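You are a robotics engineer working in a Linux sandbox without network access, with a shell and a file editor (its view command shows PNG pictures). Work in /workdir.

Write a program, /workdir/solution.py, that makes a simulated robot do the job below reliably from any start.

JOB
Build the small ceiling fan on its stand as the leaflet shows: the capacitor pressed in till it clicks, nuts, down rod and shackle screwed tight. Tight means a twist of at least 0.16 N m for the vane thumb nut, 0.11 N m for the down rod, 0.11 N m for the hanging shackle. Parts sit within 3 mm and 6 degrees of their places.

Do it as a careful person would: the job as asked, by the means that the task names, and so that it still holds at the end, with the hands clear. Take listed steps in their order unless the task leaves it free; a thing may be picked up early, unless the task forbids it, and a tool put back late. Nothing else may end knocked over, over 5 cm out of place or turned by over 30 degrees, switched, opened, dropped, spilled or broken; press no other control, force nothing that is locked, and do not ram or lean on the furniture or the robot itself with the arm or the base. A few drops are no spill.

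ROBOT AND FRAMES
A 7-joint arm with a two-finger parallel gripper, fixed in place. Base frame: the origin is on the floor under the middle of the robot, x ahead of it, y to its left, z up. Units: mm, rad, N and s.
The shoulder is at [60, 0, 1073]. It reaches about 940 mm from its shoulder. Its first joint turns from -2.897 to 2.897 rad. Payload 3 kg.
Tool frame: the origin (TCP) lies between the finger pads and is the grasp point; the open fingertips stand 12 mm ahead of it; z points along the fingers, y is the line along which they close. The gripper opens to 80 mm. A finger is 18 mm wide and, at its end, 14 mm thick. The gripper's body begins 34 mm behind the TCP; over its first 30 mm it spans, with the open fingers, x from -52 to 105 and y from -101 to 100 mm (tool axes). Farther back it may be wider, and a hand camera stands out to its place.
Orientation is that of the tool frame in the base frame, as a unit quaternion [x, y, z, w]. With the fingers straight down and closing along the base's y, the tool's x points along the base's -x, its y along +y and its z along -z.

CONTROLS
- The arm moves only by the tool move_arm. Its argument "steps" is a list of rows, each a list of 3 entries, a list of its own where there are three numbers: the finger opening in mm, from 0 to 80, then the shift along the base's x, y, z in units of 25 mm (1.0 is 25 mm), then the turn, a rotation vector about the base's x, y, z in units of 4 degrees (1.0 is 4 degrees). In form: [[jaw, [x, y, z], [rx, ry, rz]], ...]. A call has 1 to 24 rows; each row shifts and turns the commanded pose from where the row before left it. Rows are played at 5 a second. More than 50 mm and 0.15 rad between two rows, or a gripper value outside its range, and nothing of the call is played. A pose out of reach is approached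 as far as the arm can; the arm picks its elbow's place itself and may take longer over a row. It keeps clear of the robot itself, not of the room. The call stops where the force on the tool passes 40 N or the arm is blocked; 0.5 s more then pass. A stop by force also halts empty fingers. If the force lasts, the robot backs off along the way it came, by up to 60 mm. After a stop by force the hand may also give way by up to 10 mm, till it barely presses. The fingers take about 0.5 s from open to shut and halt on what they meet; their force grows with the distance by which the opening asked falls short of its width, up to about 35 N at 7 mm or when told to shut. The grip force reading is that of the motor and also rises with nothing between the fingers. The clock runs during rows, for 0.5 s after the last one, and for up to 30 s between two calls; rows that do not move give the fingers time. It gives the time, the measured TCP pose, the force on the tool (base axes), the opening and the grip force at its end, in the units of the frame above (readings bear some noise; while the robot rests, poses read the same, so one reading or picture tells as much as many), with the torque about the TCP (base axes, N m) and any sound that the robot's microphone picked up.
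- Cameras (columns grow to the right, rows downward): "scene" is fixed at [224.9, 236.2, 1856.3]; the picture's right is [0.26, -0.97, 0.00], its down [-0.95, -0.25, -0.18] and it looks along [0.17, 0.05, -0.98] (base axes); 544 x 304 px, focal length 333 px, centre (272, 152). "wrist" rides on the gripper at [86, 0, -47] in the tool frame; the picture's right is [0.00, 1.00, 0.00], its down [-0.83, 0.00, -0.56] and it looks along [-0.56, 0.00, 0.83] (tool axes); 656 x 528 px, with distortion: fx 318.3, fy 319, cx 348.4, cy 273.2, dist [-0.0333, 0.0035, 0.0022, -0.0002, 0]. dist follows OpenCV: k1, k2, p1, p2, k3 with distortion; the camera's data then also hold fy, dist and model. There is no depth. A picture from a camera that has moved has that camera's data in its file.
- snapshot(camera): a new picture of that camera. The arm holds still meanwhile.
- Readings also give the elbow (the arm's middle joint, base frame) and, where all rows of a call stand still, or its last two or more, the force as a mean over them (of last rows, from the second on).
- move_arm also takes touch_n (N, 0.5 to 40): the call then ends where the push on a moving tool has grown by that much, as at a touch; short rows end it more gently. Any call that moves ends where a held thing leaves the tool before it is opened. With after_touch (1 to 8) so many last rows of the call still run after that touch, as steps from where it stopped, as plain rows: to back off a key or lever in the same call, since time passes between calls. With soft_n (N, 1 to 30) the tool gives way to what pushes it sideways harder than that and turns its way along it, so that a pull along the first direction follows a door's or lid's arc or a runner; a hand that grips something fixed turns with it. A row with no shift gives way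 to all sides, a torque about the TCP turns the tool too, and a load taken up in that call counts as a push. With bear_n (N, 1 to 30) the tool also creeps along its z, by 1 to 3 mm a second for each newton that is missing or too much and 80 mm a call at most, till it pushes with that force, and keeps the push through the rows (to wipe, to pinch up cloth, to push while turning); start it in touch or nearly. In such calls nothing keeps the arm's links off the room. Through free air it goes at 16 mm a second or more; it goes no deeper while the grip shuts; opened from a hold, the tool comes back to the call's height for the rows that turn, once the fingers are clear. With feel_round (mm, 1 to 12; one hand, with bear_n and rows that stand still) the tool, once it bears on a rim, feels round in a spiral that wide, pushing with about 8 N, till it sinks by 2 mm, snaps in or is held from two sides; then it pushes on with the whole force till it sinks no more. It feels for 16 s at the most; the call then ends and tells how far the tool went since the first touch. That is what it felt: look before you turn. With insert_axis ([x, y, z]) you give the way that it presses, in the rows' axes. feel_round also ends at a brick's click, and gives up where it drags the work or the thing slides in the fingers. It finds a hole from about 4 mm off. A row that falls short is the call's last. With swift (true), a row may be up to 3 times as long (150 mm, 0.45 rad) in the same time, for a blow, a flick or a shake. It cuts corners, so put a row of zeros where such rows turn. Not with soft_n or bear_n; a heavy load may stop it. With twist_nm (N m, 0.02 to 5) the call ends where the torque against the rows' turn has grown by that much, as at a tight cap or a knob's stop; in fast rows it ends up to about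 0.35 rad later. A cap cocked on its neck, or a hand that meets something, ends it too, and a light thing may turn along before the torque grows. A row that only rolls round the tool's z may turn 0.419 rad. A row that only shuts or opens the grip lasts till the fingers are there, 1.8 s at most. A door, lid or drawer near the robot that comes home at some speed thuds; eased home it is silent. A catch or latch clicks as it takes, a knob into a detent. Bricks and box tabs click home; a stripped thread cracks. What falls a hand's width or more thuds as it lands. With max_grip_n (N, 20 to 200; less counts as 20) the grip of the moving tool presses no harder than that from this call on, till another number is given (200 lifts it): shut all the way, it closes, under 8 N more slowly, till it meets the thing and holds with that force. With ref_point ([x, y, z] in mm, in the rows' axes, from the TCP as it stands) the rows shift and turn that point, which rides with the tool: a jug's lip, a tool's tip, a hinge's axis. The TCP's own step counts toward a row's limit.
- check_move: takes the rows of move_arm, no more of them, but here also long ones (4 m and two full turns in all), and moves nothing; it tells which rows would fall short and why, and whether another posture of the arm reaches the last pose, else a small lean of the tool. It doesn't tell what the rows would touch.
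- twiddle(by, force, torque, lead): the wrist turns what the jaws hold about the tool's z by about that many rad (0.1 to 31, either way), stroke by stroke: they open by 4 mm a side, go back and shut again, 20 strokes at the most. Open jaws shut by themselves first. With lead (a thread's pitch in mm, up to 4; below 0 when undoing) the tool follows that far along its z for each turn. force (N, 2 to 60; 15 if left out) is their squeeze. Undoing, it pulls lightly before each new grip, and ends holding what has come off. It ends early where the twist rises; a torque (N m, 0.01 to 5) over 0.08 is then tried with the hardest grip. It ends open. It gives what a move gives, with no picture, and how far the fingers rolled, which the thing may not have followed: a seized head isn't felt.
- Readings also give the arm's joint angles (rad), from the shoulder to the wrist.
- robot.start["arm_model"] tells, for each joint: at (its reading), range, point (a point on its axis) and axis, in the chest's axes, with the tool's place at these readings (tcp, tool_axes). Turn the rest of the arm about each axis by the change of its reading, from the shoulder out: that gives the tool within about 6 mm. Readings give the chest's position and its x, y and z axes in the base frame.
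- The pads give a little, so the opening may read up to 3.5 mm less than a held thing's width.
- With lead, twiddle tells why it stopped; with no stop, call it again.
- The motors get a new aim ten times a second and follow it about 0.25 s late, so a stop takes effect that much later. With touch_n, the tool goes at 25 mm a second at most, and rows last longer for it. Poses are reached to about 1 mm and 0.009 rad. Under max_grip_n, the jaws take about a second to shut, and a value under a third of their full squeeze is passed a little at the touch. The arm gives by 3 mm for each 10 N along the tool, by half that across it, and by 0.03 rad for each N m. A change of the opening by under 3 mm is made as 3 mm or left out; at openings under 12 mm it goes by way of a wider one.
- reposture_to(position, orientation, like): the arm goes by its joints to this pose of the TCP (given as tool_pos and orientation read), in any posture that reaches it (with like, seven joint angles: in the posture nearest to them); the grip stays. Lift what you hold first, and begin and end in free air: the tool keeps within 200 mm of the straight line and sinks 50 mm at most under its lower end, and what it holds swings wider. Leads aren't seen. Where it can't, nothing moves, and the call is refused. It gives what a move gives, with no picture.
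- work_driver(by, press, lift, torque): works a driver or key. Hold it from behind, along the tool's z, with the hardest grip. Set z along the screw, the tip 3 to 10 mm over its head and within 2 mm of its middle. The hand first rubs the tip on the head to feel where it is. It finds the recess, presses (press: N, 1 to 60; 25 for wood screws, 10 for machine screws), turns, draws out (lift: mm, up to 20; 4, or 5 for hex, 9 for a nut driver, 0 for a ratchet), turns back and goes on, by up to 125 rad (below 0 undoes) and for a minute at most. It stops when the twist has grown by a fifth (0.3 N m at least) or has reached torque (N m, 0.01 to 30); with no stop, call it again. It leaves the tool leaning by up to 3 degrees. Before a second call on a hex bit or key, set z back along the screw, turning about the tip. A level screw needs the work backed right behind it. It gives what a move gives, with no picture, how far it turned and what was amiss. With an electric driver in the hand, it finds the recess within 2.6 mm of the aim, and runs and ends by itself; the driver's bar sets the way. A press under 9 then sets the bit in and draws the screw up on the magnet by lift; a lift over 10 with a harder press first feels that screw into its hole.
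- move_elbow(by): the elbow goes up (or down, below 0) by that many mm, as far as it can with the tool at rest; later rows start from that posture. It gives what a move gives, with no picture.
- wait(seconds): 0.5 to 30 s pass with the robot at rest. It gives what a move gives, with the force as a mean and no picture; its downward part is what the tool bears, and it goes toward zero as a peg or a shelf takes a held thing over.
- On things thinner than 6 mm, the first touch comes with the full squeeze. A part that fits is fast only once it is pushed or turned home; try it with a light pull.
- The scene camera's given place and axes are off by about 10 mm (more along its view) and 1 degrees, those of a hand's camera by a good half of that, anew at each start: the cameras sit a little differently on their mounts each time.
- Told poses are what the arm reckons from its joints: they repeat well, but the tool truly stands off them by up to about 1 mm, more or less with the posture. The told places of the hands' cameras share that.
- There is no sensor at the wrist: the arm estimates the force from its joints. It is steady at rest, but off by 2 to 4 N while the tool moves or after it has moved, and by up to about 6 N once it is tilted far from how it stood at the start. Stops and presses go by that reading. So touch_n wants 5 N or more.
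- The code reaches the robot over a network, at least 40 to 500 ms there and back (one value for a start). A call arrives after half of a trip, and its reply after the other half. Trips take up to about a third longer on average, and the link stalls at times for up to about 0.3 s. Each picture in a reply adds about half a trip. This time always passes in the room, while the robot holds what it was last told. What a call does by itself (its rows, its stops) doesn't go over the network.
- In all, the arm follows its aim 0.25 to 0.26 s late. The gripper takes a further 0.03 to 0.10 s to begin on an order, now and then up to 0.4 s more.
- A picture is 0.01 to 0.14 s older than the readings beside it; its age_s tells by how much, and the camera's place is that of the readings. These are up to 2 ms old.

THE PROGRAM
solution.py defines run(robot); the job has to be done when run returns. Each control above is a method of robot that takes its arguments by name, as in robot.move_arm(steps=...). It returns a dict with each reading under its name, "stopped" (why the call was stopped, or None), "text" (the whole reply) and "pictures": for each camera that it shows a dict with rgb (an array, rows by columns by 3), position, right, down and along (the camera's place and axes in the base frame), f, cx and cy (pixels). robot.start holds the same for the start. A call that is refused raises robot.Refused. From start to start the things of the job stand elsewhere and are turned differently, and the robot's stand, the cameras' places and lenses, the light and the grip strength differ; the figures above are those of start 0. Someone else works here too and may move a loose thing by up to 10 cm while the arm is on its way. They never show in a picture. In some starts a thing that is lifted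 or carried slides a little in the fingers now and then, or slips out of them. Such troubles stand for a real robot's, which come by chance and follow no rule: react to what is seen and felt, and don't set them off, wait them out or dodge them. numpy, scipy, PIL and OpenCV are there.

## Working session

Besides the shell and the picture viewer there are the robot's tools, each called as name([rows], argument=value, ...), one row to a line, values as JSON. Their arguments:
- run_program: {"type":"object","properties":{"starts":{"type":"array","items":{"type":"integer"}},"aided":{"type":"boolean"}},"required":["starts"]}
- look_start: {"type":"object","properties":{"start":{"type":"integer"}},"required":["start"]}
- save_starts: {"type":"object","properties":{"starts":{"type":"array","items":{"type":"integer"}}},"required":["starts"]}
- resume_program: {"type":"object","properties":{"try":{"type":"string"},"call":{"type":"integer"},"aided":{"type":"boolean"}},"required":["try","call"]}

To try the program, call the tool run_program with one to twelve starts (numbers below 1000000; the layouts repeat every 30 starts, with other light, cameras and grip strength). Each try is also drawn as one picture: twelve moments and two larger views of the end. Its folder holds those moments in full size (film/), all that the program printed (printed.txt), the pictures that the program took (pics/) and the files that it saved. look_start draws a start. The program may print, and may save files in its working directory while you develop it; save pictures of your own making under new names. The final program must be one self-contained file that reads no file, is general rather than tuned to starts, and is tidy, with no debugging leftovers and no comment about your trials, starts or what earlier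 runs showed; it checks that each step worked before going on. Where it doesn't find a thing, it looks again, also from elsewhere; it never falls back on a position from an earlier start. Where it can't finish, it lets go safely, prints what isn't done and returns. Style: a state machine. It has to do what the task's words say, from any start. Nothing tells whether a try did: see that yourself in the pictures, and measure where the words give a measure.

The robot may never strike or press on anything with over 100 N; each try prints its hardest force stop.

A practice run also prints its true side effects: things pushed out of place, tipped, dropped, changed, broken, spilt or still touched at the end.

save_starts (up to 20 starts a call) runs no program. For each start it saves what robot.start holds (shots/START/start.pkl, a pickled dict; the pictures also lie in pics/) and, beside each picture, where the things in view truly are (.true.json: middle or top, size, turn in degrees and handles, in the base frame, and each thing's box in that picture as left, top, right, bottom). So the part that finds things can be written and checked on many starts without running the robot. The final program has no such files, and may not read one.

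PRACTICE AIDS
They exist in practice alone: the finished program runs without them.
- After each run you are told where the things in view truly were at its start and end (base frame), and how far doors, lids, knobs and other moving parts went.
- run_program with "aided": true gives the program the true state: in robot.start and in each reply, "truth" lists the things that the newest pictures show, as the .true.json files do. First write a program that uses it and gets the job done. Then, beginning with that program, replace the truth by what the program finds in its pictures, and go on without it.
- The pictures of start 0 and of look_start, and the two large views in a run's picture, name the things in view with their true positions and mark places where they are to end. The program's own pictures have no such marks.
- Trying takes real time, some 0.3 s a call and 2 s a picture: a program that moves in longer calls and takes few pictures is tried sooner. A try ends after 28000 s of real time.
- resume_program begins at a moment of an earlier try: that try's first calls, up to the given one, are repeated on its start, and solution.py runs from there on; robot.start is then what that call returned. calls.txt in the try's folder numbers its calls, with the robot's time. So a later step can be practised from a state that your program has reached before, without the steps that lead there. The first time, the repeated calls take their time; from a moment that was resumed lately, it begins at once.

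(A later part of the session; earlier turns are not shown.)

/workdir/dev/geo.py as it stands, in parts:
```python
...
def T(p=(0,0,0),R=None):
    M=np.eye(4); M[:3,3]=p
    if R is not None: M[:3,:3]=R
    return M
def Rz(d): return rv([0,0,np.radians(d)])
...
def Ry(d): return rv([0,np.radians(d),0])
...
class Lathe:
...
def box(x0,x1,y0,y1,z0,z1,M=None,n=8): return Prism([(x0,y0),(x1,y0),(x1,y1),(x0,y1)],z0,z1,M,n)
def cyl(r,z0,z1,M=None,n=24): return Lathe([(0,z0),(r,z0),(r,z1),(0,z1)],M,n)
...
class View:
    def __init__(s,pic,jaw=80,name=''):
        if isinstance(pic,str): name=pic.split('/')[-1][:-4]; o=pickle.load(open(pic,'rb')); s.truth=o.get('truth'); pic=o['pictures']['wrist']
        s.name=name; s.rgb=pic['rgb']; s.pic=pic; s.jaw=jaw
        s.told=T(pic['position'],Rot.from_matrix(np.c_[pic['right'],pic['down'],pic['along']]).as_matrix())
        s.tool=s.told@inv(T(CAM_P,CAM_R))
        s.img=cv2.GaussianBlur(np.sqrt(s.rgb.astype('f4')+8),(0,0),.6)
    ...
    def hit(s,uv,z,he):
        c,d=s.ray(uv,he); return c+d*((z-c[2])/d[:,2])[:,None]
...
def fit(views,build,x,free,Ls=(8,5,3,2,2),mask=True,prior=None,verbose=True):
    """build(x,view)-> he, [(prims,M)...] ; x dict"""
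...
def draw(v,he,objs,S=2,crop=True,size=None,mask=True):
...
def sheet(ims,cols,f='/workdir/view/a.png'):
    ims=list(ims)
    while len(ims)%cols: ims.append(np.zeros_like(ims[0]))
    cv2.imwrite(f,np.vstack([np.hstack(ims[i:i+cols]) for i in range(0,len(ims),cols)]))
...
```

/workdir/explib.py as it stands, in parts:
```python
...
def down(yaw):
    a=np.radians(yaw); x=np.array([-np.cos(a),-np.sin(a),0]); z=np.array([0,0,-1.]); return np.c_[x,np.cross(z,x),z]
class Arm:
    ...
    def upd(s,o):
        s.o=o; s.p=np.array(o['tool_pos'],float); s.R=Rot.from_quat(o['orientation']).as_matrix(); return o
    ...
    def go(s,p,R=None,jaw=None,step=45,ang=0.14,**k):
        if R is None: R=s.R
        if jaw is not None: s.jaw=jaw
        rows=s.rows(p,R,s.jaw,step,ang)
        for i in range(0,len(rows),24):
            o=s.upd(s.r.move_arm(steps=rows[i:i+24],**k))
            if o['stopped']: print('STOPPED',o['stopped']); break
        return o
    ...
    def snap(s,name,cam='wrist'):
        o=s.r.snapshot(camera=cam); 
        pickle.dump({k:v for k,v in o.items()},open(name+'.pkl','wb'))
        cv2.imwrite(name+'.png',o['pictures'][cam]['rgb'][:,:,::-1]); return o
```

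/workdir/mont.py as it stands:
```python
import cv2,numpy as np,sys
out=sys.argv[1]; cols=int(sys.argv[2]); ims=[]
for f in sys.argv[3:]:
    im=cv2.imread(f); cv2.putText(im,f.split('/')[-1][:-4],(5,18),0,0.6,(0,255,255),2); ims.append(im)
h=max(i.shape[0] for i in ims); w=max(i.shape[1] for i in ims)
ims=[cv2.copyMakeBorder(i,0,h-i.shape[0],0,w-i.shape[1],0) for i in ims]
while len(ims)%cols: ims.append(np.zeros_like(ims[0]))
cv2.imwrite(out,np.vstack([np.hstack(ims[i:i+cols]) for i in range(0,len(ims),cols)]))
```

run_program(starts=[0], aided=true)

```text
start 0: the program ran to its end; ended at 52 s after 54 calls; force stops 0; side effects: none; picture: runs/007_start0/film.png
truly, at the start (base frame, mm): fan motor middle [448.0, 420.0, 785.0], turned -45.0 degrees; fan vane middle [110.0, 645.0, 766.0], turned 45.0 degrees; fan vane middle [170.0, 585.0, 766.0], turned 45.0 degrees; fan vane middle [230.0, 524.0, 766.0], turned 45.0 degrees; motor canopy middle [688.0, 211.0, 782.0], turned -137.0 degrees; rod sleeve middle [453.0, 109.0, 763.0], turned -55.0 degrees; ceiling canopy middle [583.0, -10.0, 772.0], turned 120.0 degrees; vane thumb nut middle [622.0, 105.0, 755.0], turned 60.0 degrees; vane thumb nut middle [508.0, 176.0, 755.0], turned -45.0 degrees; vane thumb nut middle [631.0, 289.0, 751.0], turned -168.0 degrees; capacitor middle [486.0, 80.0, 758.0], turned 50.0 degrees; down rod middle [724.0, 130.0, 832.0], turned -45.0 degrees; hanging shackle middle [756.0, 95.0, 759.0], turned -23.0 degrees
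truly, at the end (base frame, mm): fan motor middle [448.0, 420.0, 785.0], turned -45.0 degrees; fan vane middle [110.0, 645.0, 766.0], turned 45.0 degrees; fan vane middle [170.0, 585.0, 766.0], turned 45.0 degrees; fan vane middle [230.0, 524.0, 766.0], turned 45.0 degrees; motor canopy middle [688.0, 211.0, 782.0], turned -137.0 degrees; ceiling canopy middle [583.0, -10.0, 772.0], turned 120.0 degrees; vane thumb nut middle [622.0, 105.0, 755.0], turned 60.0 degrees; vane thumb nut middle [631.0, 289.0, 751.0], turned -168.0 degrees; capacitor middle [486.0, 80.0, 758.0], turned 50.0 degrees; down rod middle [724.0, 130.0, 832.0], turned -45.0 degrees; hanging shackle middle [756.0, 95.0, 759.0], turned -23.0 degrees
, 0.0, 0.5]
y 0.3 19.7 [473.6, 446.2, 899.7] [-0.385, 0.923, 0.003, 0.0] [0.3, 0.2, 0.4]
y 0.3 20.5 [473.7, 446.2, 899.7] [-0.385, 0.923, 0.003, 0.0] [0.5, 0.0, 0.6]
y -0.3 21.3 [473.7, 446.2, 899.7] [-0.385, 0.923, 0.003, 0.0] [0.2, 0.0, 0.5]
y -0.3 22.1 [473.7, 446.2, 899.7] [-0.385, 0.923, 0.003, 0.0] [0.3, -0.1, 0.5]
y -0.3 22.9 [474.0, 445.2, 899.6] [-0.385, 0.923, 0.003, 0.0] [0.0, 0.1, -0.3]
y -0.3 23.7 [473.9, 445.3, 899.7] [-0.385, 0.923, 0.003, 0.0] [-0.1, 0.1, -0.2]
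rz 0.2 24.5 [473.9, 445.3, 899.7] [-0.385, 0.923, 0.003, 0.0] [0.34, 0.45, 0.504, 1.99, -0.298, 0.773, 0.229]
rz 0.2 25.3 [474.0, 445.3, 899.8] [-0.389, 0.921, 0.003, 0.0] [0.339, 0.45, 0.504, 1.99, -0.3, 0.773, 0.22]
rz 0.2 26.1 [473.9, 445.3, 899.7] [-0.389, 0.921, 0.003, 0.0] [0.339, 0.452, 0.504, 1.99, -0.3, 0.773, 0.22]
rz 0.2 26.9 [473.9, 445.3, 899.7] [-0.389, 0.921, 0.003, 0.0] [0.339, 0.45, 0.504, 1.99, -0.3, 0.773, 0.22]
rz -0.2 27.7 [473.9, 445.3, 899.7] [-0.389, 0.921, 0.003, 0.0] [0.339, 0.45, 0.504, 1.99, -0.3, 0.773, 0.22]
rz -0.2 28.5 [473.9, 445.3, 899.7] [-0.389, 0.921, 0.003, 0.0] [0.339, 0.45, 0.504, 1.99, -0.3, 0.773, 0.22]
rz -0.2 29.3 [473.9, 445.3, 899.7] [-0.384, 0.923, 0.003, 0.0] [0.34, 0.45, 0.504, 1.99, -0.298, 0.773, 0.229]
rz -0.2 30.1 [473.9, 445.3, 899.8] [-0.385, 0.923, 0.003, 0.0] [0.34, 0.45, 0.504, 1.99, -0.298, 0.773, 0.229]
79.9 0.1
50.0 0.0
25.2 0.0
0.0 27.2
time: 45.9
tool_pos: [329.8, 339.6, 1499.6]
orientation: [0.612, 0.351, 0.615, -0.352]
force: [1.7, 0.4, -1.6]
torque: [-0.1, -0.41, -0.06]
width: 79.9
gripper_force: 0.1
joint angles: [1.274, -0.805, -0.36, 2.368, -0.656, -0.031, -2.744]
elbow: [36.9, -175.0, 1348.0]
chest position: [0.1, 0.1, 1073.0]
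chest axes: [[1.0, 0.0, 0.0], [0.0, 1.0, 0.0], [0.0, 0.0, 1.0]]
time: 48.0
tool_pos: [329.4, 340.1, 1499.5]
orientation: [-0.682, 0.186, -0.183, 0.683]
force: [-0.4, 0.7, -0.2]
torque: [-0.31, -0.51, -0.16]
width: 79.9
gripper_force: 0.0
joint angles: [1.169, -0.794, -0.171, 2.41, 0.122, -0.054, -1.81]
elbow: [7.0, -160.1, 1352.9]
chest position: [-0.0, 0.1, 1073.0]
chest axes: [[1.0, 0.0, 0.0001], [0.0, 1.0, 0.0], [-0.0001, 0.0, 1.0]]
time: 52.1
tool_pos: [329.9, 340.1, 1500.1]
orientation: [0.185, 0.682, 0.683, 0.184]
force: [1.4, 0.6, -1.0]
torque: [-0.17, -0.47, 0.13]
width: 79.9
gripper_force: 0.0
joint angles: [0.878, -0.766, 0.122, 2.29, 1.14, 0.084, 0.518]
elbow: [-50.0, -117.1, 1357.1]
chest position: [0.1, 0.1, 1073.0]
chest axes: [[1.0, 0.0, 0.0], [0.0, 1.0, 0.0], [0.0, 0.0, 1.0]]
```

```bash
cd /workdir; head -20 runs/007_start0/printed.txt; cd dev; cat > h1.py <<'E'
from geo import *
r='../runs/007_start0/'
ims=[]
for k in range(3):
    o=pickle.load(open(r+f'h{k}.pkl','rb')); p,R=o['tool']; c=o['pictures']['scene']
    # rectified view onto the tool plane facing the camera
    ax=[1,0,0][k]; S=2.4
    u,v=np.meshgrid(np.arange(-125,125,1/S),np.arange(-200,50,1/S)); P=np.zeros(u.shape+(3,)); P[...,ax]=u; P[...,2]=v
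    Q=(P@R.T+p-c['position'])@np.c_[c['right'],c['down'],c['along']]
    m=(Q[...,:2]/Q[...,2:]*c['f']+[c['cx'],c['cy']]).astype('f4')
    im=cv2.remap(c['rgb'][:,:,::-1],m,None,cv2.INTER_CUBIC)
    for t in range(-120,121,20): cv2.line(im,(int((t+125)*S),0),(int((t+125)*S),600),(0,0,255) if t==0 else (255,200,0),1); cv2.putText(im,str(t),(int((t+125)*S)-10,590),0,.35,(0,255,255))
    for t in range(-200,50,20): cv2.line(im,(0,int((t+200)*S)),(600,int((t+200)*S)),(0,0,255) if t==0 else (255,200,0),1); cv2.putText(im,str(t),(0,int((t+200)*S)),0,.35,(0,255,255))
    ims.append(im); print(R.T@(c['position']-p))
for j in (80,25,0):
    im=cv2.imread(r+f'f{j}.png')[228:528,200:500] if j<80 else cv2.imread(r+f'f{j}.png')[228:528,0:300]
    ims.append(cv2.resize((255*(im/255.)**.5).astype('u1'),(600,600),interpolation=cv2.INTER_CUBIC))
sheet(ims,3)
E
python3 h1.py
```

```text
0 5.4 [474.5, 445.4, 899.9] [-0.385, 0.923, 0.003, 0.0] [-0.2, -1.2, -0.1]
0 6.2 [474.5, 445.5, 899.9] [-0.385, 0.923, 0.003, 0.0] [-0.4, -1.1, -0.3]
0.3 7.0 [474.5, 445.5, 899.9] [-0.385, 0.923, 0.003, 0.0] [-0.3, -1.2, -0.1]
0.3 7.7 [474.5, 445.5, 899.9] [-0.385, 0.923, 0.003, 0.0] [-0.2, -1.0, -0.3]
0.3 8.6 [474.5, 445.5, 899.9] [-0.385, 0.923, 0.003, 0.0] [-0.4, -0.9, -0.2]
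0.3 9.4 [475.4, 445.5, 900.1] [-0.385, 0.923, 0.003, 0.0] [-0.5, -0.8, -0.5]
-0.3 10.2 [475.4, 445.4, 900.1] [-0.385, 0.923, 0.003, 0.0] [-0.7, -0.8, -0.5]
-0.3 11.0 [474.8, 445.5, 899.9] [-0.385, 0.923, 0.003, 0.0] [0.1, -0.3, -0.3]
-0.3 11.8 [474.8, 445.5, 899.8] [-0.385, 0.923, 0.003, 0.0] [0.0, -0.3, -0.2]
-0.3 12.6 [474.1, 445.3, 899.7] [-0.385, 0.923, 0.003, 0.0] [0.2, 0.7, -0.3]
-0.3 13.4 [474.1, 445.4, 899.8] [-0.385, 0.923, 0.003, 0.0] [0.3, 0.6, -0.2]
1 14.2 [475.0, 445.6, 899.8] [-0.385, 0.923, 0.003, 0.0] [-0.1, 0.0, 0.2]
1 15.0 [476.0, 445.5, 899.7] [-0.385, 0.923, 0.003, 0.0] [0.2, 0.4, 0.2]
-1 15.8 [474.7, 445.6, 899.9] [-0.385, 0.923, 0.003, 0.0] [0.6, 0.3, 0.6]
-1 16.6 [473.6, 445.2, 899.7] [-0.385, 0.923, 0.003, 0.0] [0.4, 0.1, 0.6]
0 17.4 [473.7, 445.3, 899.8] [-0.385, 0.923, 0.003, 0.0] [0.4, 0.3, 0.8]
y 0.3 18.1 [473.7, 445.3, 899.8] [-0.385, 0.923, 0.003, 0.0] [0.4, 0.1, 0.4]
y 0.3 18.9 [473.6, 446.3, 899.8] [-0.385, 0.923, 0.003, 0.0] [0.3, 0.0, 0.5]
y 0.3 19.7 [473.6, 446.2, 899.7] [-0.385, 0.923, 0.003, 0.0] [0.3, 0.2, 0.4]
y 0.3 20.5 [473.7, 446.2, 899.7] [-0.385, 0.923, 0.003, 0.0] [0.5, 0.0, 0.6]
[ 357.35  -37.89 -140.69]
[ -39.51 -356.66 -142.31]
[  38.97  356.27 -142.3 ]
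```

View /workdir/view/a.png

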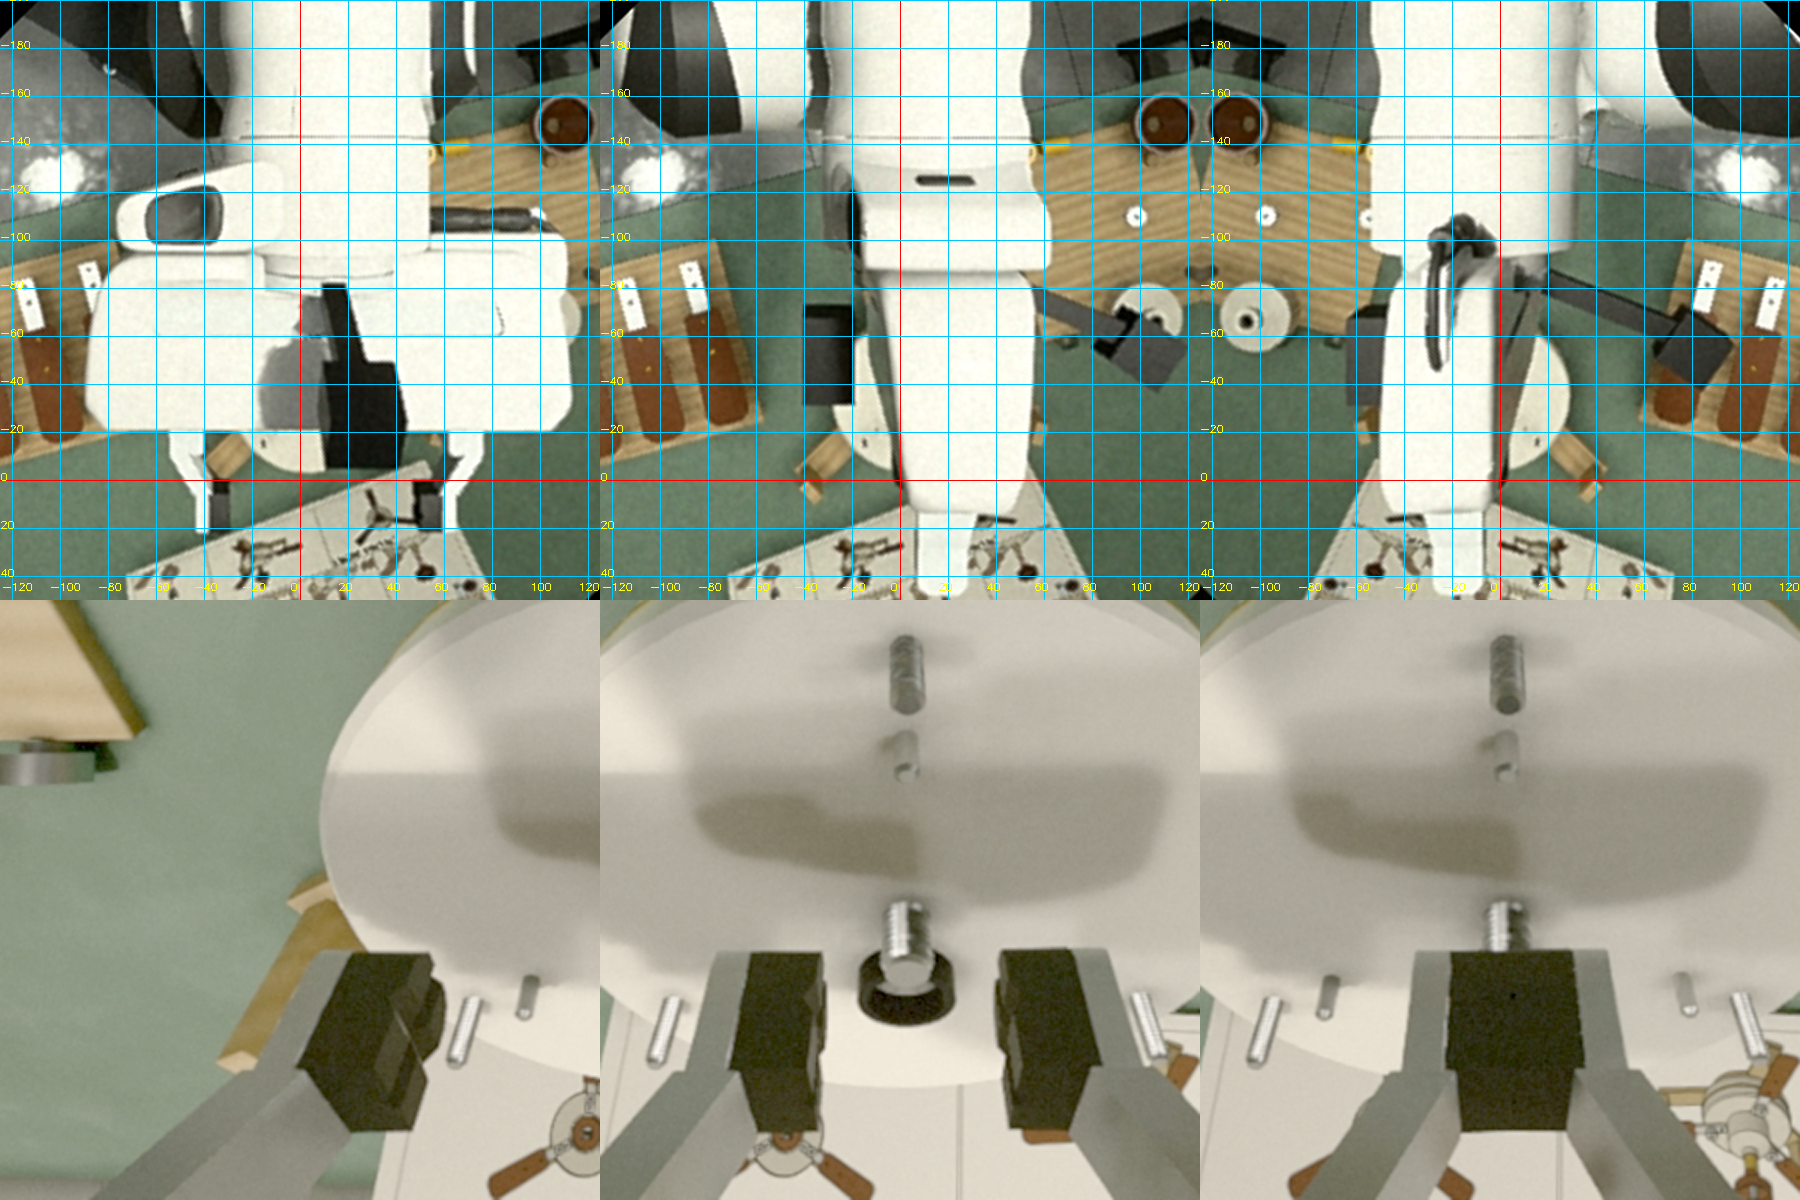

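```bash
cd /workdir; cat >> explib.py <<'E'
np.set_printoptions(precision=2,suppress=True,linewidth=200)
def rv(w): return Rot.from_rotvec(w).as_matrix()
def lean(yaw,deg):
    R=down(yaw); return rv(R[:,1]*np.radians(deg))@R
def brief(o):
    return ' | '.join(l for l in o['text'].split('\n') if not l.startswith(('chest','elbow','joints allow','joint angles')))
def tr(o,name): return [(t['centre'],t['yaw'],t['tilt']) for t in o['truth'] if name in t['name']]
class Arm2(Arm):
    def travel(s,p,R,z=930):
        z=max(z,p[2],s.p[2])
        if z>s.p[2]+1: s.go([*s.p[:2],z])
        s.go([*p[:2],z],R); return s.go(p,R)
    def grip(s,j,**k):
        s.jaw=j; return s.upd(s.r.move_arm(steps=[[j,[0,0,0],[0,0,0]]]*2,**k))
    def rel(s,d,**k): return s.go(s.p+np.array(d,float),s.R,**k)
    def still(s,n=2,**k): return s.upd(s.r.move_arm(steps=[[s.jaw,[0,0,0],[0,0,0]]]*n,**k))
E
cat explib.py > solution.py; cat >> solution.py <<'E'
def run(robot):
    a=Arm2(robot)
    O=np.array([473.7,445.7,812.])
    u=np.array([np.cos(np.pi/4),np.sin(np.pi/4),0])
    # vane 0 -> stud toward the robot side (direction 225 deg) would need a half turn; use +60 stud
    g=np.array([230,524.3,759.5])-153*u+100*u+[0,0,12.5]
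    a.jaw=40; a.travel(g+[0,0,30],down(45)); a.go(g+[0,0,8],down(45)); o=a.go(g,down(45)); print(brief(o)); a.snap('v_pre')
    print(brief(a.grip(0))); a.snap('v_grip')
    o=a.rel([0,0,40]); print(brief(o)); o=a.snap('v_lift'); print(tr(o,'fan vane'))
    ang=105; w=np.array([np.cos(np.radians(ang)),np.sin(np.radians(ang)),0]); R=down(ang)
    t=O+100*w+[0,0,12.5]
    a.travel(t+[0,0,30],R,z=880); o=a.go(t+[0,0,22],R); print(t,brief(o)); a.snap('v_above')
    o=a.go(t+[0,0,-2],R,touch_n=6); print(brief(o)); o=a.snap('v_touch'); print(tr(o,'fan vane'))
    if a.p[2]>t[2]+3:
        o=a.still(4,bear_n=10,feel_round=3); print(brief(o))
        o=a.go(t+[0,0,-2],R,touch_n=6); print(brief(o))
    a.grip(40); a.rel([0,0,50]); o=a.snap('v_done'); print(tr(o,'fan vane'),tr(o,'fan motor'))
    # nut
    g=np.array([508.6,176.4,748+5+12.]); R=down(45)
    a.jaw=45; a.travel(g+[0,0,30],R,z=900); a.go(g+[0,0,8],R); o=a.go(g,R); print(brief(o))
    print(brief(a.grip(0))); a.rel([0,0,40]); a.snap('n_lift')
    t=O+76*w+[0,0,18+17]; R=down(105)
    a.travel(t+[0,0,20],R,z=900); o=a.go(t+[0,0,6],R); print(t,brief(o)); a.snap('n_above')
    o=a.go(t+[0,0,-8],R,touch_n=5); print(brief(o)); o=a.snap('n_touch'); print(tr(o,'nut'))
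    for k in range(3):
        o=a.upd(robot.twiddle(by=31,lead=1.0,torque=0.22)); print(brief(o)); o=a.snap(f'n_tw{k}'); print(tr(o,'nut'),tr(o,'fan motor'))
    a.jaw=45; a.rel([0,0,50]); a.snap('n_done')
E
```

```text
(no output)
```

run_program(starts=[0], aided=true)

```text
start 0: the program ran to its end; ended at 192 s after 42 calls; force stops 0; side effects: none; picture: runs/008_start0/film.png
truly, at the start (base frame, mm): fan motor middle [448.0, 420.0, 785.0], turned -45.0 degrees; fan vane middle [110.0, 645.0, 766.0], turned 45.0 degrees; fan vane middle [170.0, 585.0, 766.0], turned 45.0 degrees; fan vane middle [230.0, 524.0, 766.0], turned 45.0 degrees; motor canopy middle [688.0, 211.0, 782.0], turned -137.0 degrees; rod sleeve middle [453.0, 109.0, 763.0], turned -55.0 degrees; ceiling canopy middle [583.0, -10.0, 772.0], turned 120.0 degrees; vane thumb nut middle [622.0, 105.0, 755.0], turned 60.0 degrees; vane thumb nut middle [508.0, 176.0, 755.0], turned -45.0 degrees; vane thumb nut middle [631.0, 289.0, 751.0], turned -168.0 degrees; capacitor middle [486.0, 80.0, 758.0], turned 50.0 degrees; down rod middle [724.0, 130.0, 832.0], turned -45.0 degrees; hanging shackle middle [756.0, 95.0, 759.0], turned -23.0 degrees
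truly, at the end (base frame, mm): fan motor middle [448.0, 420.0, 785.0], turned -45.0 degrees; fan vane middle [110.0, 645.0, 766.0], turned 45.0 degrees; fan vane middle [170.0, 585.0, 766.0], turned 45.0 degrees; fan vane middle [434.0, 593.0, 818.0], turned 105.0 degrees; motor canopy middle [688.0, 211.0, 782.0], turned -137.0 degrees; rod sleeve middle [453.0, 109.0, 763.0], turned -55.0 degrees; ceiling canopy middle [583.0, -10.0, 772.0], turned 120.0 degrees; vane thumb nut middle [622.0, 105.0, 755.0], turned 60.0 degrees; vane thumb nut middle [454.0, 519.0, 825.0], turned -9.0 degrees; vane thumb nut middle [631.0, 289.0, 751.0], turned -168.0 degrees; capacitor middle [486.0, 80.0, 758.0], turned 50.0 degrees; down rod middle [724.0, 130.0, 832.0], turned -45.0 degrees; hanging shackle middle [756.0, 95.0, 759.0], turned -23.0 degrees; leaflet middle [610.0, 675.0, 873.0], turned -52.0 degrees; parts board middle [168.0, 582.0, 750.0], turned -45.0 degrees; parts board middle [604.0, 130.0, 750.0], turned -45.0 degrees
05.0, 0)] [([448.0, 420.0, 785.0], -45.0, 0)]
time: 26.2 | tool_pos: [509.3, 176.5, 764.7] | orientation: [-0.382, 0.924, 0.0, 0.003] | force: [-0.5, 0.9, 0.0] | torque: [-0.16, -0.06, 0.1] | width: 45.1 | gripper_force: 0.0
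time: 27.4 | tool_pos: [509.1, 176.4, 764.5] | orientation: [-0.382, 0.924, 0.0, 0.002] | force: [-0.4, 0.8, -0.1] | mean force: [-0.42, 0.74, -0.01] | torque: [-0.11, -0.01, 0.14] | width: 24.1 | gripper_force: 35.3
[454.03 519.11 847.  ] time: 33.4 | tool_pos: [454.7, 518.8, 852.1] | orientation: [0.793, -0.609, -0.002, 0.003] | force: [0.2, 0.3, 0.3] | torque: [0.0, 0.13, 0.0] | width: 24.1 | gripper_force: 34.5
STOPPED stopped in row 1: the force on the tool changed by as much as was asked; the commanded pose now lies on the row's line, as far along as the tool got
time: 35.0 | tool_pos: [453.9, 519.8, 840.5] | orientation: [0.794, -0.608, 0.001, -0.001] | force: [0.2, -0.8, 0.6] | torque: [0.12, -0.06, 0.06] | width: 24.1 | gripper_force: 35.2 | stopped in row 1: the force on the tool changed by as much as was asked; the commanded pose now lies on the row's line, as far along as the tool got
[([622.0, 105.0, 755.0], 60.0, 0), ([454.0, 519.0, 831.0], 15.0, 0), ([631.0, 289.0, 751.0], -168.0, 51)]
time: 97.3 | tool_pos: [455.0, 519.4, 837.8] | orientation: [0.612, 0.791, -0.003, -0.002] | force: [-1.1, -1.0, 0.6] | mean force: [-1.68, -1.35, 0.6] | torque: [0.13, -0.06, 0.01] | width: 38.5 | gripper_force: 0.1 | fingers rolled: 18.85 | strokes: 7
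[([622.0, 105.0, 755.0], 60.0, 0), ([454.0, 519.0, 828.0], 15.0, 0), ([631.0, 289.0, 751.0], -168.0, 51)] [([448.0, 420.0, 785.0], -45.0, 0)]
time: 156.8 | tool_pos: [454.1, 520.2, 835.5] | orientation: [0.616, 0.788, 0.003, -0.003] | force: [0.6, -0.2, -0.2] | mean force: [0.39, -0.07, -0.13] | torque: [0.1, 0.04, 0.05] | width: 38.5 | gripper_force: 0.0 | fingers rolled: 15.708 | strokes: 6
[([622.0, 105.0, 755.0], 60.0, 0), ([454.0, 519.0, 825.0], -163.0, 0), ([631.0, 289.0, 751.0], -168.0, 51)] [([448.0, 420.0, 785.0], -45.0, 0)]
time: 190.7 | tool_pos: [453.7, 518.9, 836.1] | orientation: [0.778, -0.628, -0.002, -0.002] | force: [-1.3, -0.2, -1.0] | mean force: [-1.29, -0.18, -0.92] | torque: [0.04, -0.17, -0.01] | width: 37.7 | gripper_force: 0.0 | fingers rolled: 3.892 | strokes: 4 | stopped: the twist at the wrist rose to the torque asked for
[([622.0, 105.0, 755.0], 60.0, 0), ([454.0, 519.0, 825.0], -9.0, 0), ([631.0, 289.0, 751.0], -168.0, 51)] [([448.0, 420.0, 785.0], -45.0, 0)]
```

```bash
cd /workdir; head -8 runs/008_start0/printed.txt; r=runs/008_start0; python3 mont.py view/a.png 3 $r/{v_grip,v_above,v_done,n_lift,n_above,n_done}.png
```

```text
time: 7.3 | tool_pos: [193.1, 487.3, 772.8] | orientation: [-0.382, 0.924, -0.001, 0.0] | force: [-0.8, -0.5, -0.2] | torque: [0.05, -0.02, 0.06] | width: 40.0 | gripper_force: 0.1
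time: 8.7 | tool_pos: [193.1, 487.3, 772.8] | orientation: [-0.382, 0.924, -0.001, 0.0] | force: [-0.9, -0.6, -0.4] | mean force: [-0.91, -0.49, -0.4] | torque: [0.07, -0.06, 0.09] | width: 21.1 | gripper_force: 34.6
time: 9.7 | tool_pos: [193.6, 487.1, 812.4] | orientation: [-0.382, 0.924, -0.001, 0.0] | force: [-1.5, -0.9, -0.9] | torque: [0.12, -0.21, -0.06] | width: 21.1 | gripper_force: 34.2
[([110.0, 645.0, 766.0], 45.0, 0), ([170.0, 585.0, 766.0], 45.0, 0), ([231.0, 524.0, 805.0], 45.0, 0)]
[447.82 542.29 824.5 ] time: 14.9 | tool_pos: [447.6, 542.8, 847.0] | orientation: [0.795, -0.607, -0.002, 0.0] | force: [-0.3, 0.3, 0.0] | torque: [-0.08, 0.01, 0.02] | width: 21.1 | gripper_force: 34.2
STOPPED stopped in row 1: the force on the tool changed by as much as was asked; the commanded pose now lies on the row's line, as far along as the tool got
time: 16.9 | tool_pos: [447.8, 542.1, 824.7] | orientation: [0.795, -0.606, -0.002, 0.0] | force: [-0.9, -1.5, 1.6] | torque: [0.13, -0.1, 0.13] | width: 21.1 | gripper_force: 34.9 | stopped in row 1: the force on the tool changed by as much as was asked; the commanded pose now lies on the row's line, as far along as the tool got
[([110.0, 645.0, 766.0], 45.0, 0), ([170.0, 585.0, 766.0], 45.0, 0), ([434.0, 593.0, 818.0], 105.0, 0)]
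```

View /workdir/view/a.png

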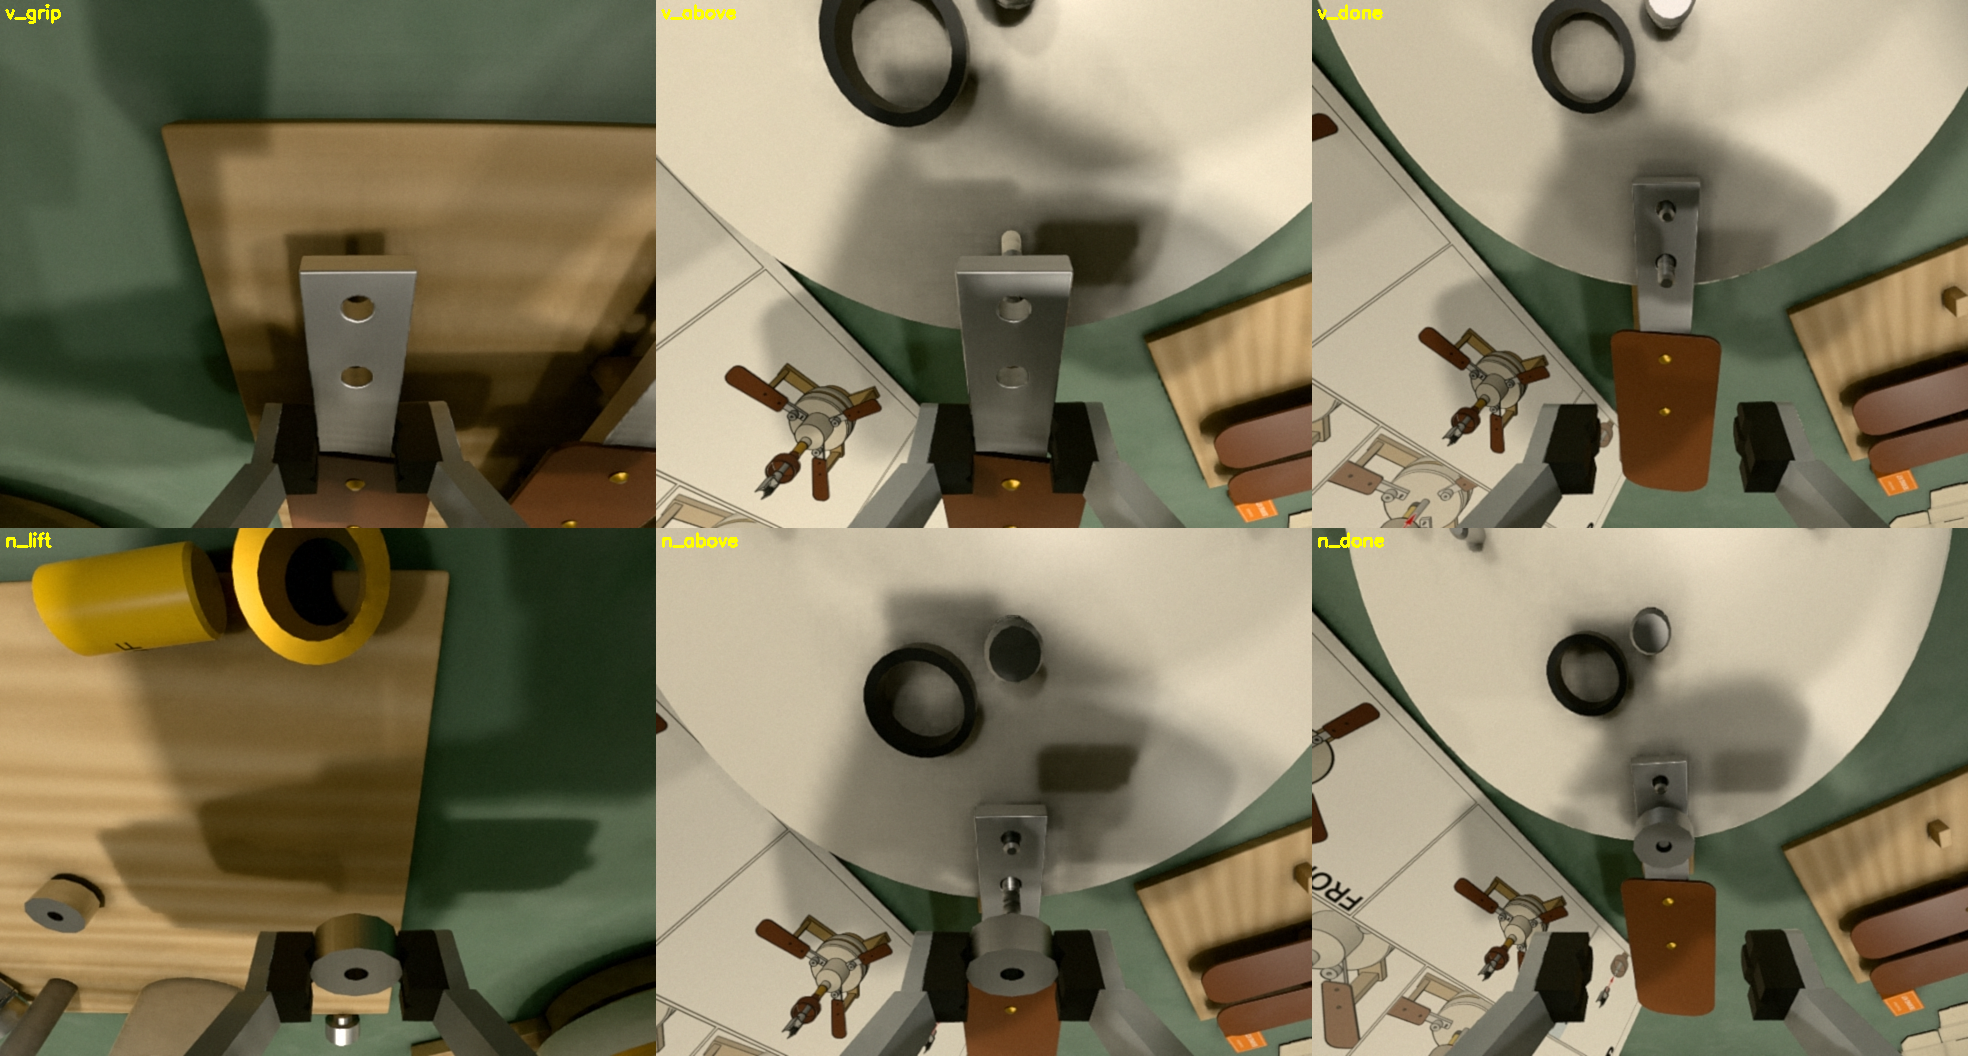

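```bash
cd /workdir/dev; cat > reach.py <<'E'
import json,numpy as np
def lean_needed(p,lim=714):
    r=np.hypot(p[0]-60,p[1])
    for L in range(0,90):
        a=np.radians(L)
        wr=r-207*np.sin(a)-88*np.cos(a); wz=p[2]+207*np.cos(a)-88*np.sin(a)-1073
        if np.hypot(wr,wz)<lim: return L
    return 99
def W(p): return int(np.hypot(np.hypot(p[0]-60,p[1])-88,p[2]+207-1073))
for s in range(30):
    th={}
    for c in ('scene','wrist'):
        for t in json.load(open(f'../shots/{s}/pics/000_{c}.true.json'))['things']: th[(t['name'],tuple(t['centre']))]=t
    th=list(th.values()); m=[t for t in th if t['name']=='fan motor'][0]; a=np.radians(m['yaw']+90); u=lambda a:np.array([np.cos(a),np.sin(a),0])
    O=np.array(m['centre'])+36.3*u(a); O[2]=812
    out=f"{s:2d} nut {max(W(O+76*u(a+k)+[0,0,24]) for k in np.radians([180,60,-60]))} vane {max(W(O+100*u(a+k)+[0,0,12]) for k in np.radians([180,60,-60]))} shk {W(O+[0,0,195])} over {W(O+[0,0,245])} |"
    for n in ('fan vane','vane thumb nut','capacitor','down rod','motor canopy','rod sleeve','ceiling canopy','hanging shackle'):
        out+=' '+n.split()[-1][:3]+':'+','.join(str(lean_needed(np.r_[t['centre'][:2],t['foot_top_z'][1]-(15 if 'rod'in n else 0)])) for t in th if t['name']==n)
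    print(out)
E
python3 reach.py
```

```text
 0 nut 564 vane 580 shk 538 over 554 | van:0,0,0 nut:0,0,0 cap:0 rod:0 can:0 sle:0 can:0 sha:0
 1 nut 555 vane 570 shk 532 over 547 | van:0,0,0 nut:0,0,0 cap:0 rod:0 can:0 sle:0 can:0 sha:0
 2 nut 626 vane 649 shk 573 over 587 | van:0,0,0 nut:0,0,0 cap:0 rod:5 can:0 sle:0 can:0 sha:0
 3 nut 582 vane 600 shk 549 over 564 | van:0,0,0 nut:0,0,0 cap:0 rod:1 can:0 sle:0 can:0 sha:33
 4 nut 648 vane 664 shk 618 over 631 | van:0,0,0 nut:0,0,0 cap:0 rod:0 can:0 sle:0 can:0 sha:0
 5 nut 707 vane 722 shk 678 over 690 | van:0,0,0 nut:0,0,0 cap:0 rod:11 can:11 sle:0 can:0 sha:0
 6 nut 665 vane 680 shk 639 over 652 | van:0,0,0 nut:0,0,15 cap:0 rod:8 can:0 sle:0 can:0 sha:0
 7 nut 645 vane 661 shk 617 over 630 | van:0,0,0 nut:0,0,0 cap:0 rod:0 can:0 sle:0 can:0 sha:0
 8 nut 649 vane 667 shk 613 over 626 | van:0,0,0 nut:4,0,0 cap:0 rod:2 can:0 sle:0 can:0 sha:0
 9 nut 727 vane 743 shk 697 over 709 | van:0,0,0 nut:0,0,0 cap:0 rod:2 can:0 sle:0 can:0 sha:16
10 nut 544 vane 561 shk 515 over 531 | van:0,0,0 nut:0,0,0 cap:0 rod:0 can:0 sle:0 can:0 sha:0
11 nut 712 vane 728 shk 684 over 696 | van:0,0,0 nut:0,0,14 cap:0 rod:9 can:0 sle:0 can:0 sha:0
12 nut 564 vane 580 shk 538 over 553 | van:0,0,0 nut:0,0,0 cap:0 rod:0 can:0 sle:0 can:0 sha:0
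13 nut 671 vane 688 shk 639 over 652 | van:0,0,0 nut:0,0,0 cap:0 rod:6 can:0 sle:0 can:0 sha:0
14 nut 711 vane 731 shk 668 over 680 | van:16,0,0 nut:0,0,0 cap:0 rod:0 can:0 sle:0 can:0 sha:0
15 nut 607 vane 627 shk 563 over 578 | van:0,0,0 nut:0,0,0 cap:5 rod:0 can:0 sle:0 can:0 sha:0
16 nut 726 vane 741 shk 696 over 708 | van:0,0,0 nut:0,0,0 cap:0 rod:5 can:5 sle:0 can:0 sha:0
17 nut 545 vane 566 shk 503 over 519 | van:0,0,0 nut:0,0,0 cap:0 rod:0 can:0 sle:0 can:0 sha:0
18 nut 528 vane 543 shk 505 over 521 | van:0,0,0 nut:0,0,0 cap:0 rod:0 can:0 sle:0 can:0 sha:0
19 nut 633 vane 650 shk 602 over 616 | van:0,0,0 nut:0,0,0 cap:0 rod:0 can:0 sle:0 can:0 sha:0
20 nut 627 vane 648 shk 578 over 592 | van:0,0,0 nut:0,0,0 cap:0 rod:0 can:0 sle:10 can:0 sha:0
21 nut 712 vane 728 shk 684 over 696 | van:0,0,0 nut:0,4,12 cap:0 rod:9 can:1 sle:0 can:0 sha:0
22 nut 697 vane 714 shk 664 over 676 | van:0,0,0 nut:0,0,0 cap:0 rod:4 can:0 sle:0 can:0 sha:9
23 nut 573 vane 598 shk 516 over 532 | van:0,0,0 nut:0,0,0 cap:0 rod:0 can:0 sle:0 can:0 sha:0
24 nut 618 vane 635 shk 585 over 599 | van:0,0,0 nut:0,0 cap:0 rod:0 can:0 sle:0 can:0 sha:0
25 nut 553 vane 570 shk 521 over 537 | van:0,0,0 nut:0,0,0 cap:0 rod:0 can:0 sle:0 can:0 sha:0
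26 nut 712 vane 728 shk 684 over 696 | van:0,0,0 nut:0,0,14 cap:0 rod:9 can:0 sle:0 can:0 sha:0
27 nut 620 vane 635 shk 594 over 608 | van:0,0,0 nut:0,0,0 cap:0 rod:0 can:0 sle:0 can:0 sha:0
28 nut 748 vane 764 shk 717 over 728 | van:0,0,0 nut:0,0,0 cap:0 rod:9 can:0 sle:0 can:0 sha:0
29 nut 544 vane 562 shk 512 over 528 | van:0,0,0 nut:0,0,0 cap:0 rod:0 can:0 sle:0 can:0 sha:0
```

```bash
cd /workdir/dev; cat > p2.py <<'E'
from geo import *
r='../runs/006_start0/'
V={n:View(r+n+'.pkl') for n in 'p0 c0 n0 cc0 n1 r0 r1 s0 m0 m1 m2 m4 m5'.split()}
V['nl']=View('../runs/008_start0/n_lift.pkl',24)
mx=pickle.load(open('mx.pkl','rb')); he=np.array([mx['h%d'%i] for i in range(6)])
ims=[]
def do(f,x,names,fixed=(),Ls=(6,4,3,2,2)):
    vs=[V[n] for n in names.split()]
    def build(x,v): return he,[(f(x),T([x['x'],x['y'],x['z']],Rz(x.get('yaw',0))@Ry(x.get('tilt',0))@Rz(x.get('spin',0))))]
    if Ls: x=fit(vs,build,x,[k for k in x if k not in fixed],Ls=Ls)
    ims.extend(draw(v,*build(x,v),size=360) for v in vs[:5]); ims.extend([ims[-1]*0]*(5-len(vs[:5]))); return x
def shk(x):
    return [cyl(x['r'],-25,x['b0']),box(-x['w'],x['w'],-x['d'],x['d'],x['b0'],x['b1']),box(x['w']-x['t'],x['w'],-x['d'],x['d'],x['b1'],25),box(-x['w'],x['t']-x['w'],-x['d'],x['d'],x['b1'],25),
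      Lathe([(0,-12),(x['r1'],-12),(x['r1'],-7),(x['r0'],-2),(x['r0'],2),(x['r1'],7),(x['r1'],12),(0,12)],T([0,0,x['rz']],Ry(90)),16)]
x=dict(x=757.5,y=95,z=759,yaw=-23,tilt=96,spin=90,r=9,b0=-10,b1=-6,w=15,d=13,t=2.5,r0=7,r1=11,rz=12)
print(V['s0'].hit([(322,247),(352,244),(326,283),(355,281),(347,303)],772,he))
x.update(yaw=-36,spin=-78); do(shk,x,'p0 r0 r1 s0 cc0',Ls=())
x=do(shk,x,'p0 r0 r1 s0 cc0',fixed='r b0 b1 w d t r0 r1 rz'.split(),Ls=(8,6,4,3))
x=do(shk,x,'p0 r0 r1 s0 cc0',Ls=(4,3,2,2))
nut=lambda x:[Lathe([(3,-7),(x['r'],-7),(x['r'],x['h']),(x['R'],x['h']),(x['R'],7),(3,7)])]
do(nut,dict(x=632.5,y=289,z=751,R=12.3,r=6,h=-3,yaw=45,tilt=51),'m1 r1 n0 m4 n1 c0 m5 nl')
sheet(ims,5)
E
python3 p2.py
```

```text
[[759.24  66.68 772.  ]
 [736.63  78.09 772.  ]
 [772.69  93.98 772.  ]
 [751.11 105.65 772.  ]
 [766.78 117.74 772.  ]]
medres 0.61 n 1375 x=754.45(0.06) y=94.79(0.05) z=757.83(0.08) yaw=-33.07(0.16) tilt=103.15(0.18) spin=-83.56(0.21)
medres 0.37 n 1299 x=751.25(0.14) y=96.85(0.09) z=759.47(0.11) yaw=-33.94(0.19) tilt=101.74(0.30) spin=-84.42(0.27) r=8.71(0.12) b0=-5.20(0.20) b1=-2.51(0.20) w=15.18(0.07) d=12.62(0.11) t=4.81(0.14) r0=8.13(0.12) r1=9.60(0.10) rz=16.63(0.19)
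medres 0.48 n 1163 x=633.01(0.04) y=289.52(0.03) z=750.05(0.04) R=12.16(0.03) r=6.92(0.05) h=-2.54(0.05) yaw=45.63(0.26) tilt=49.92(0.22)
```

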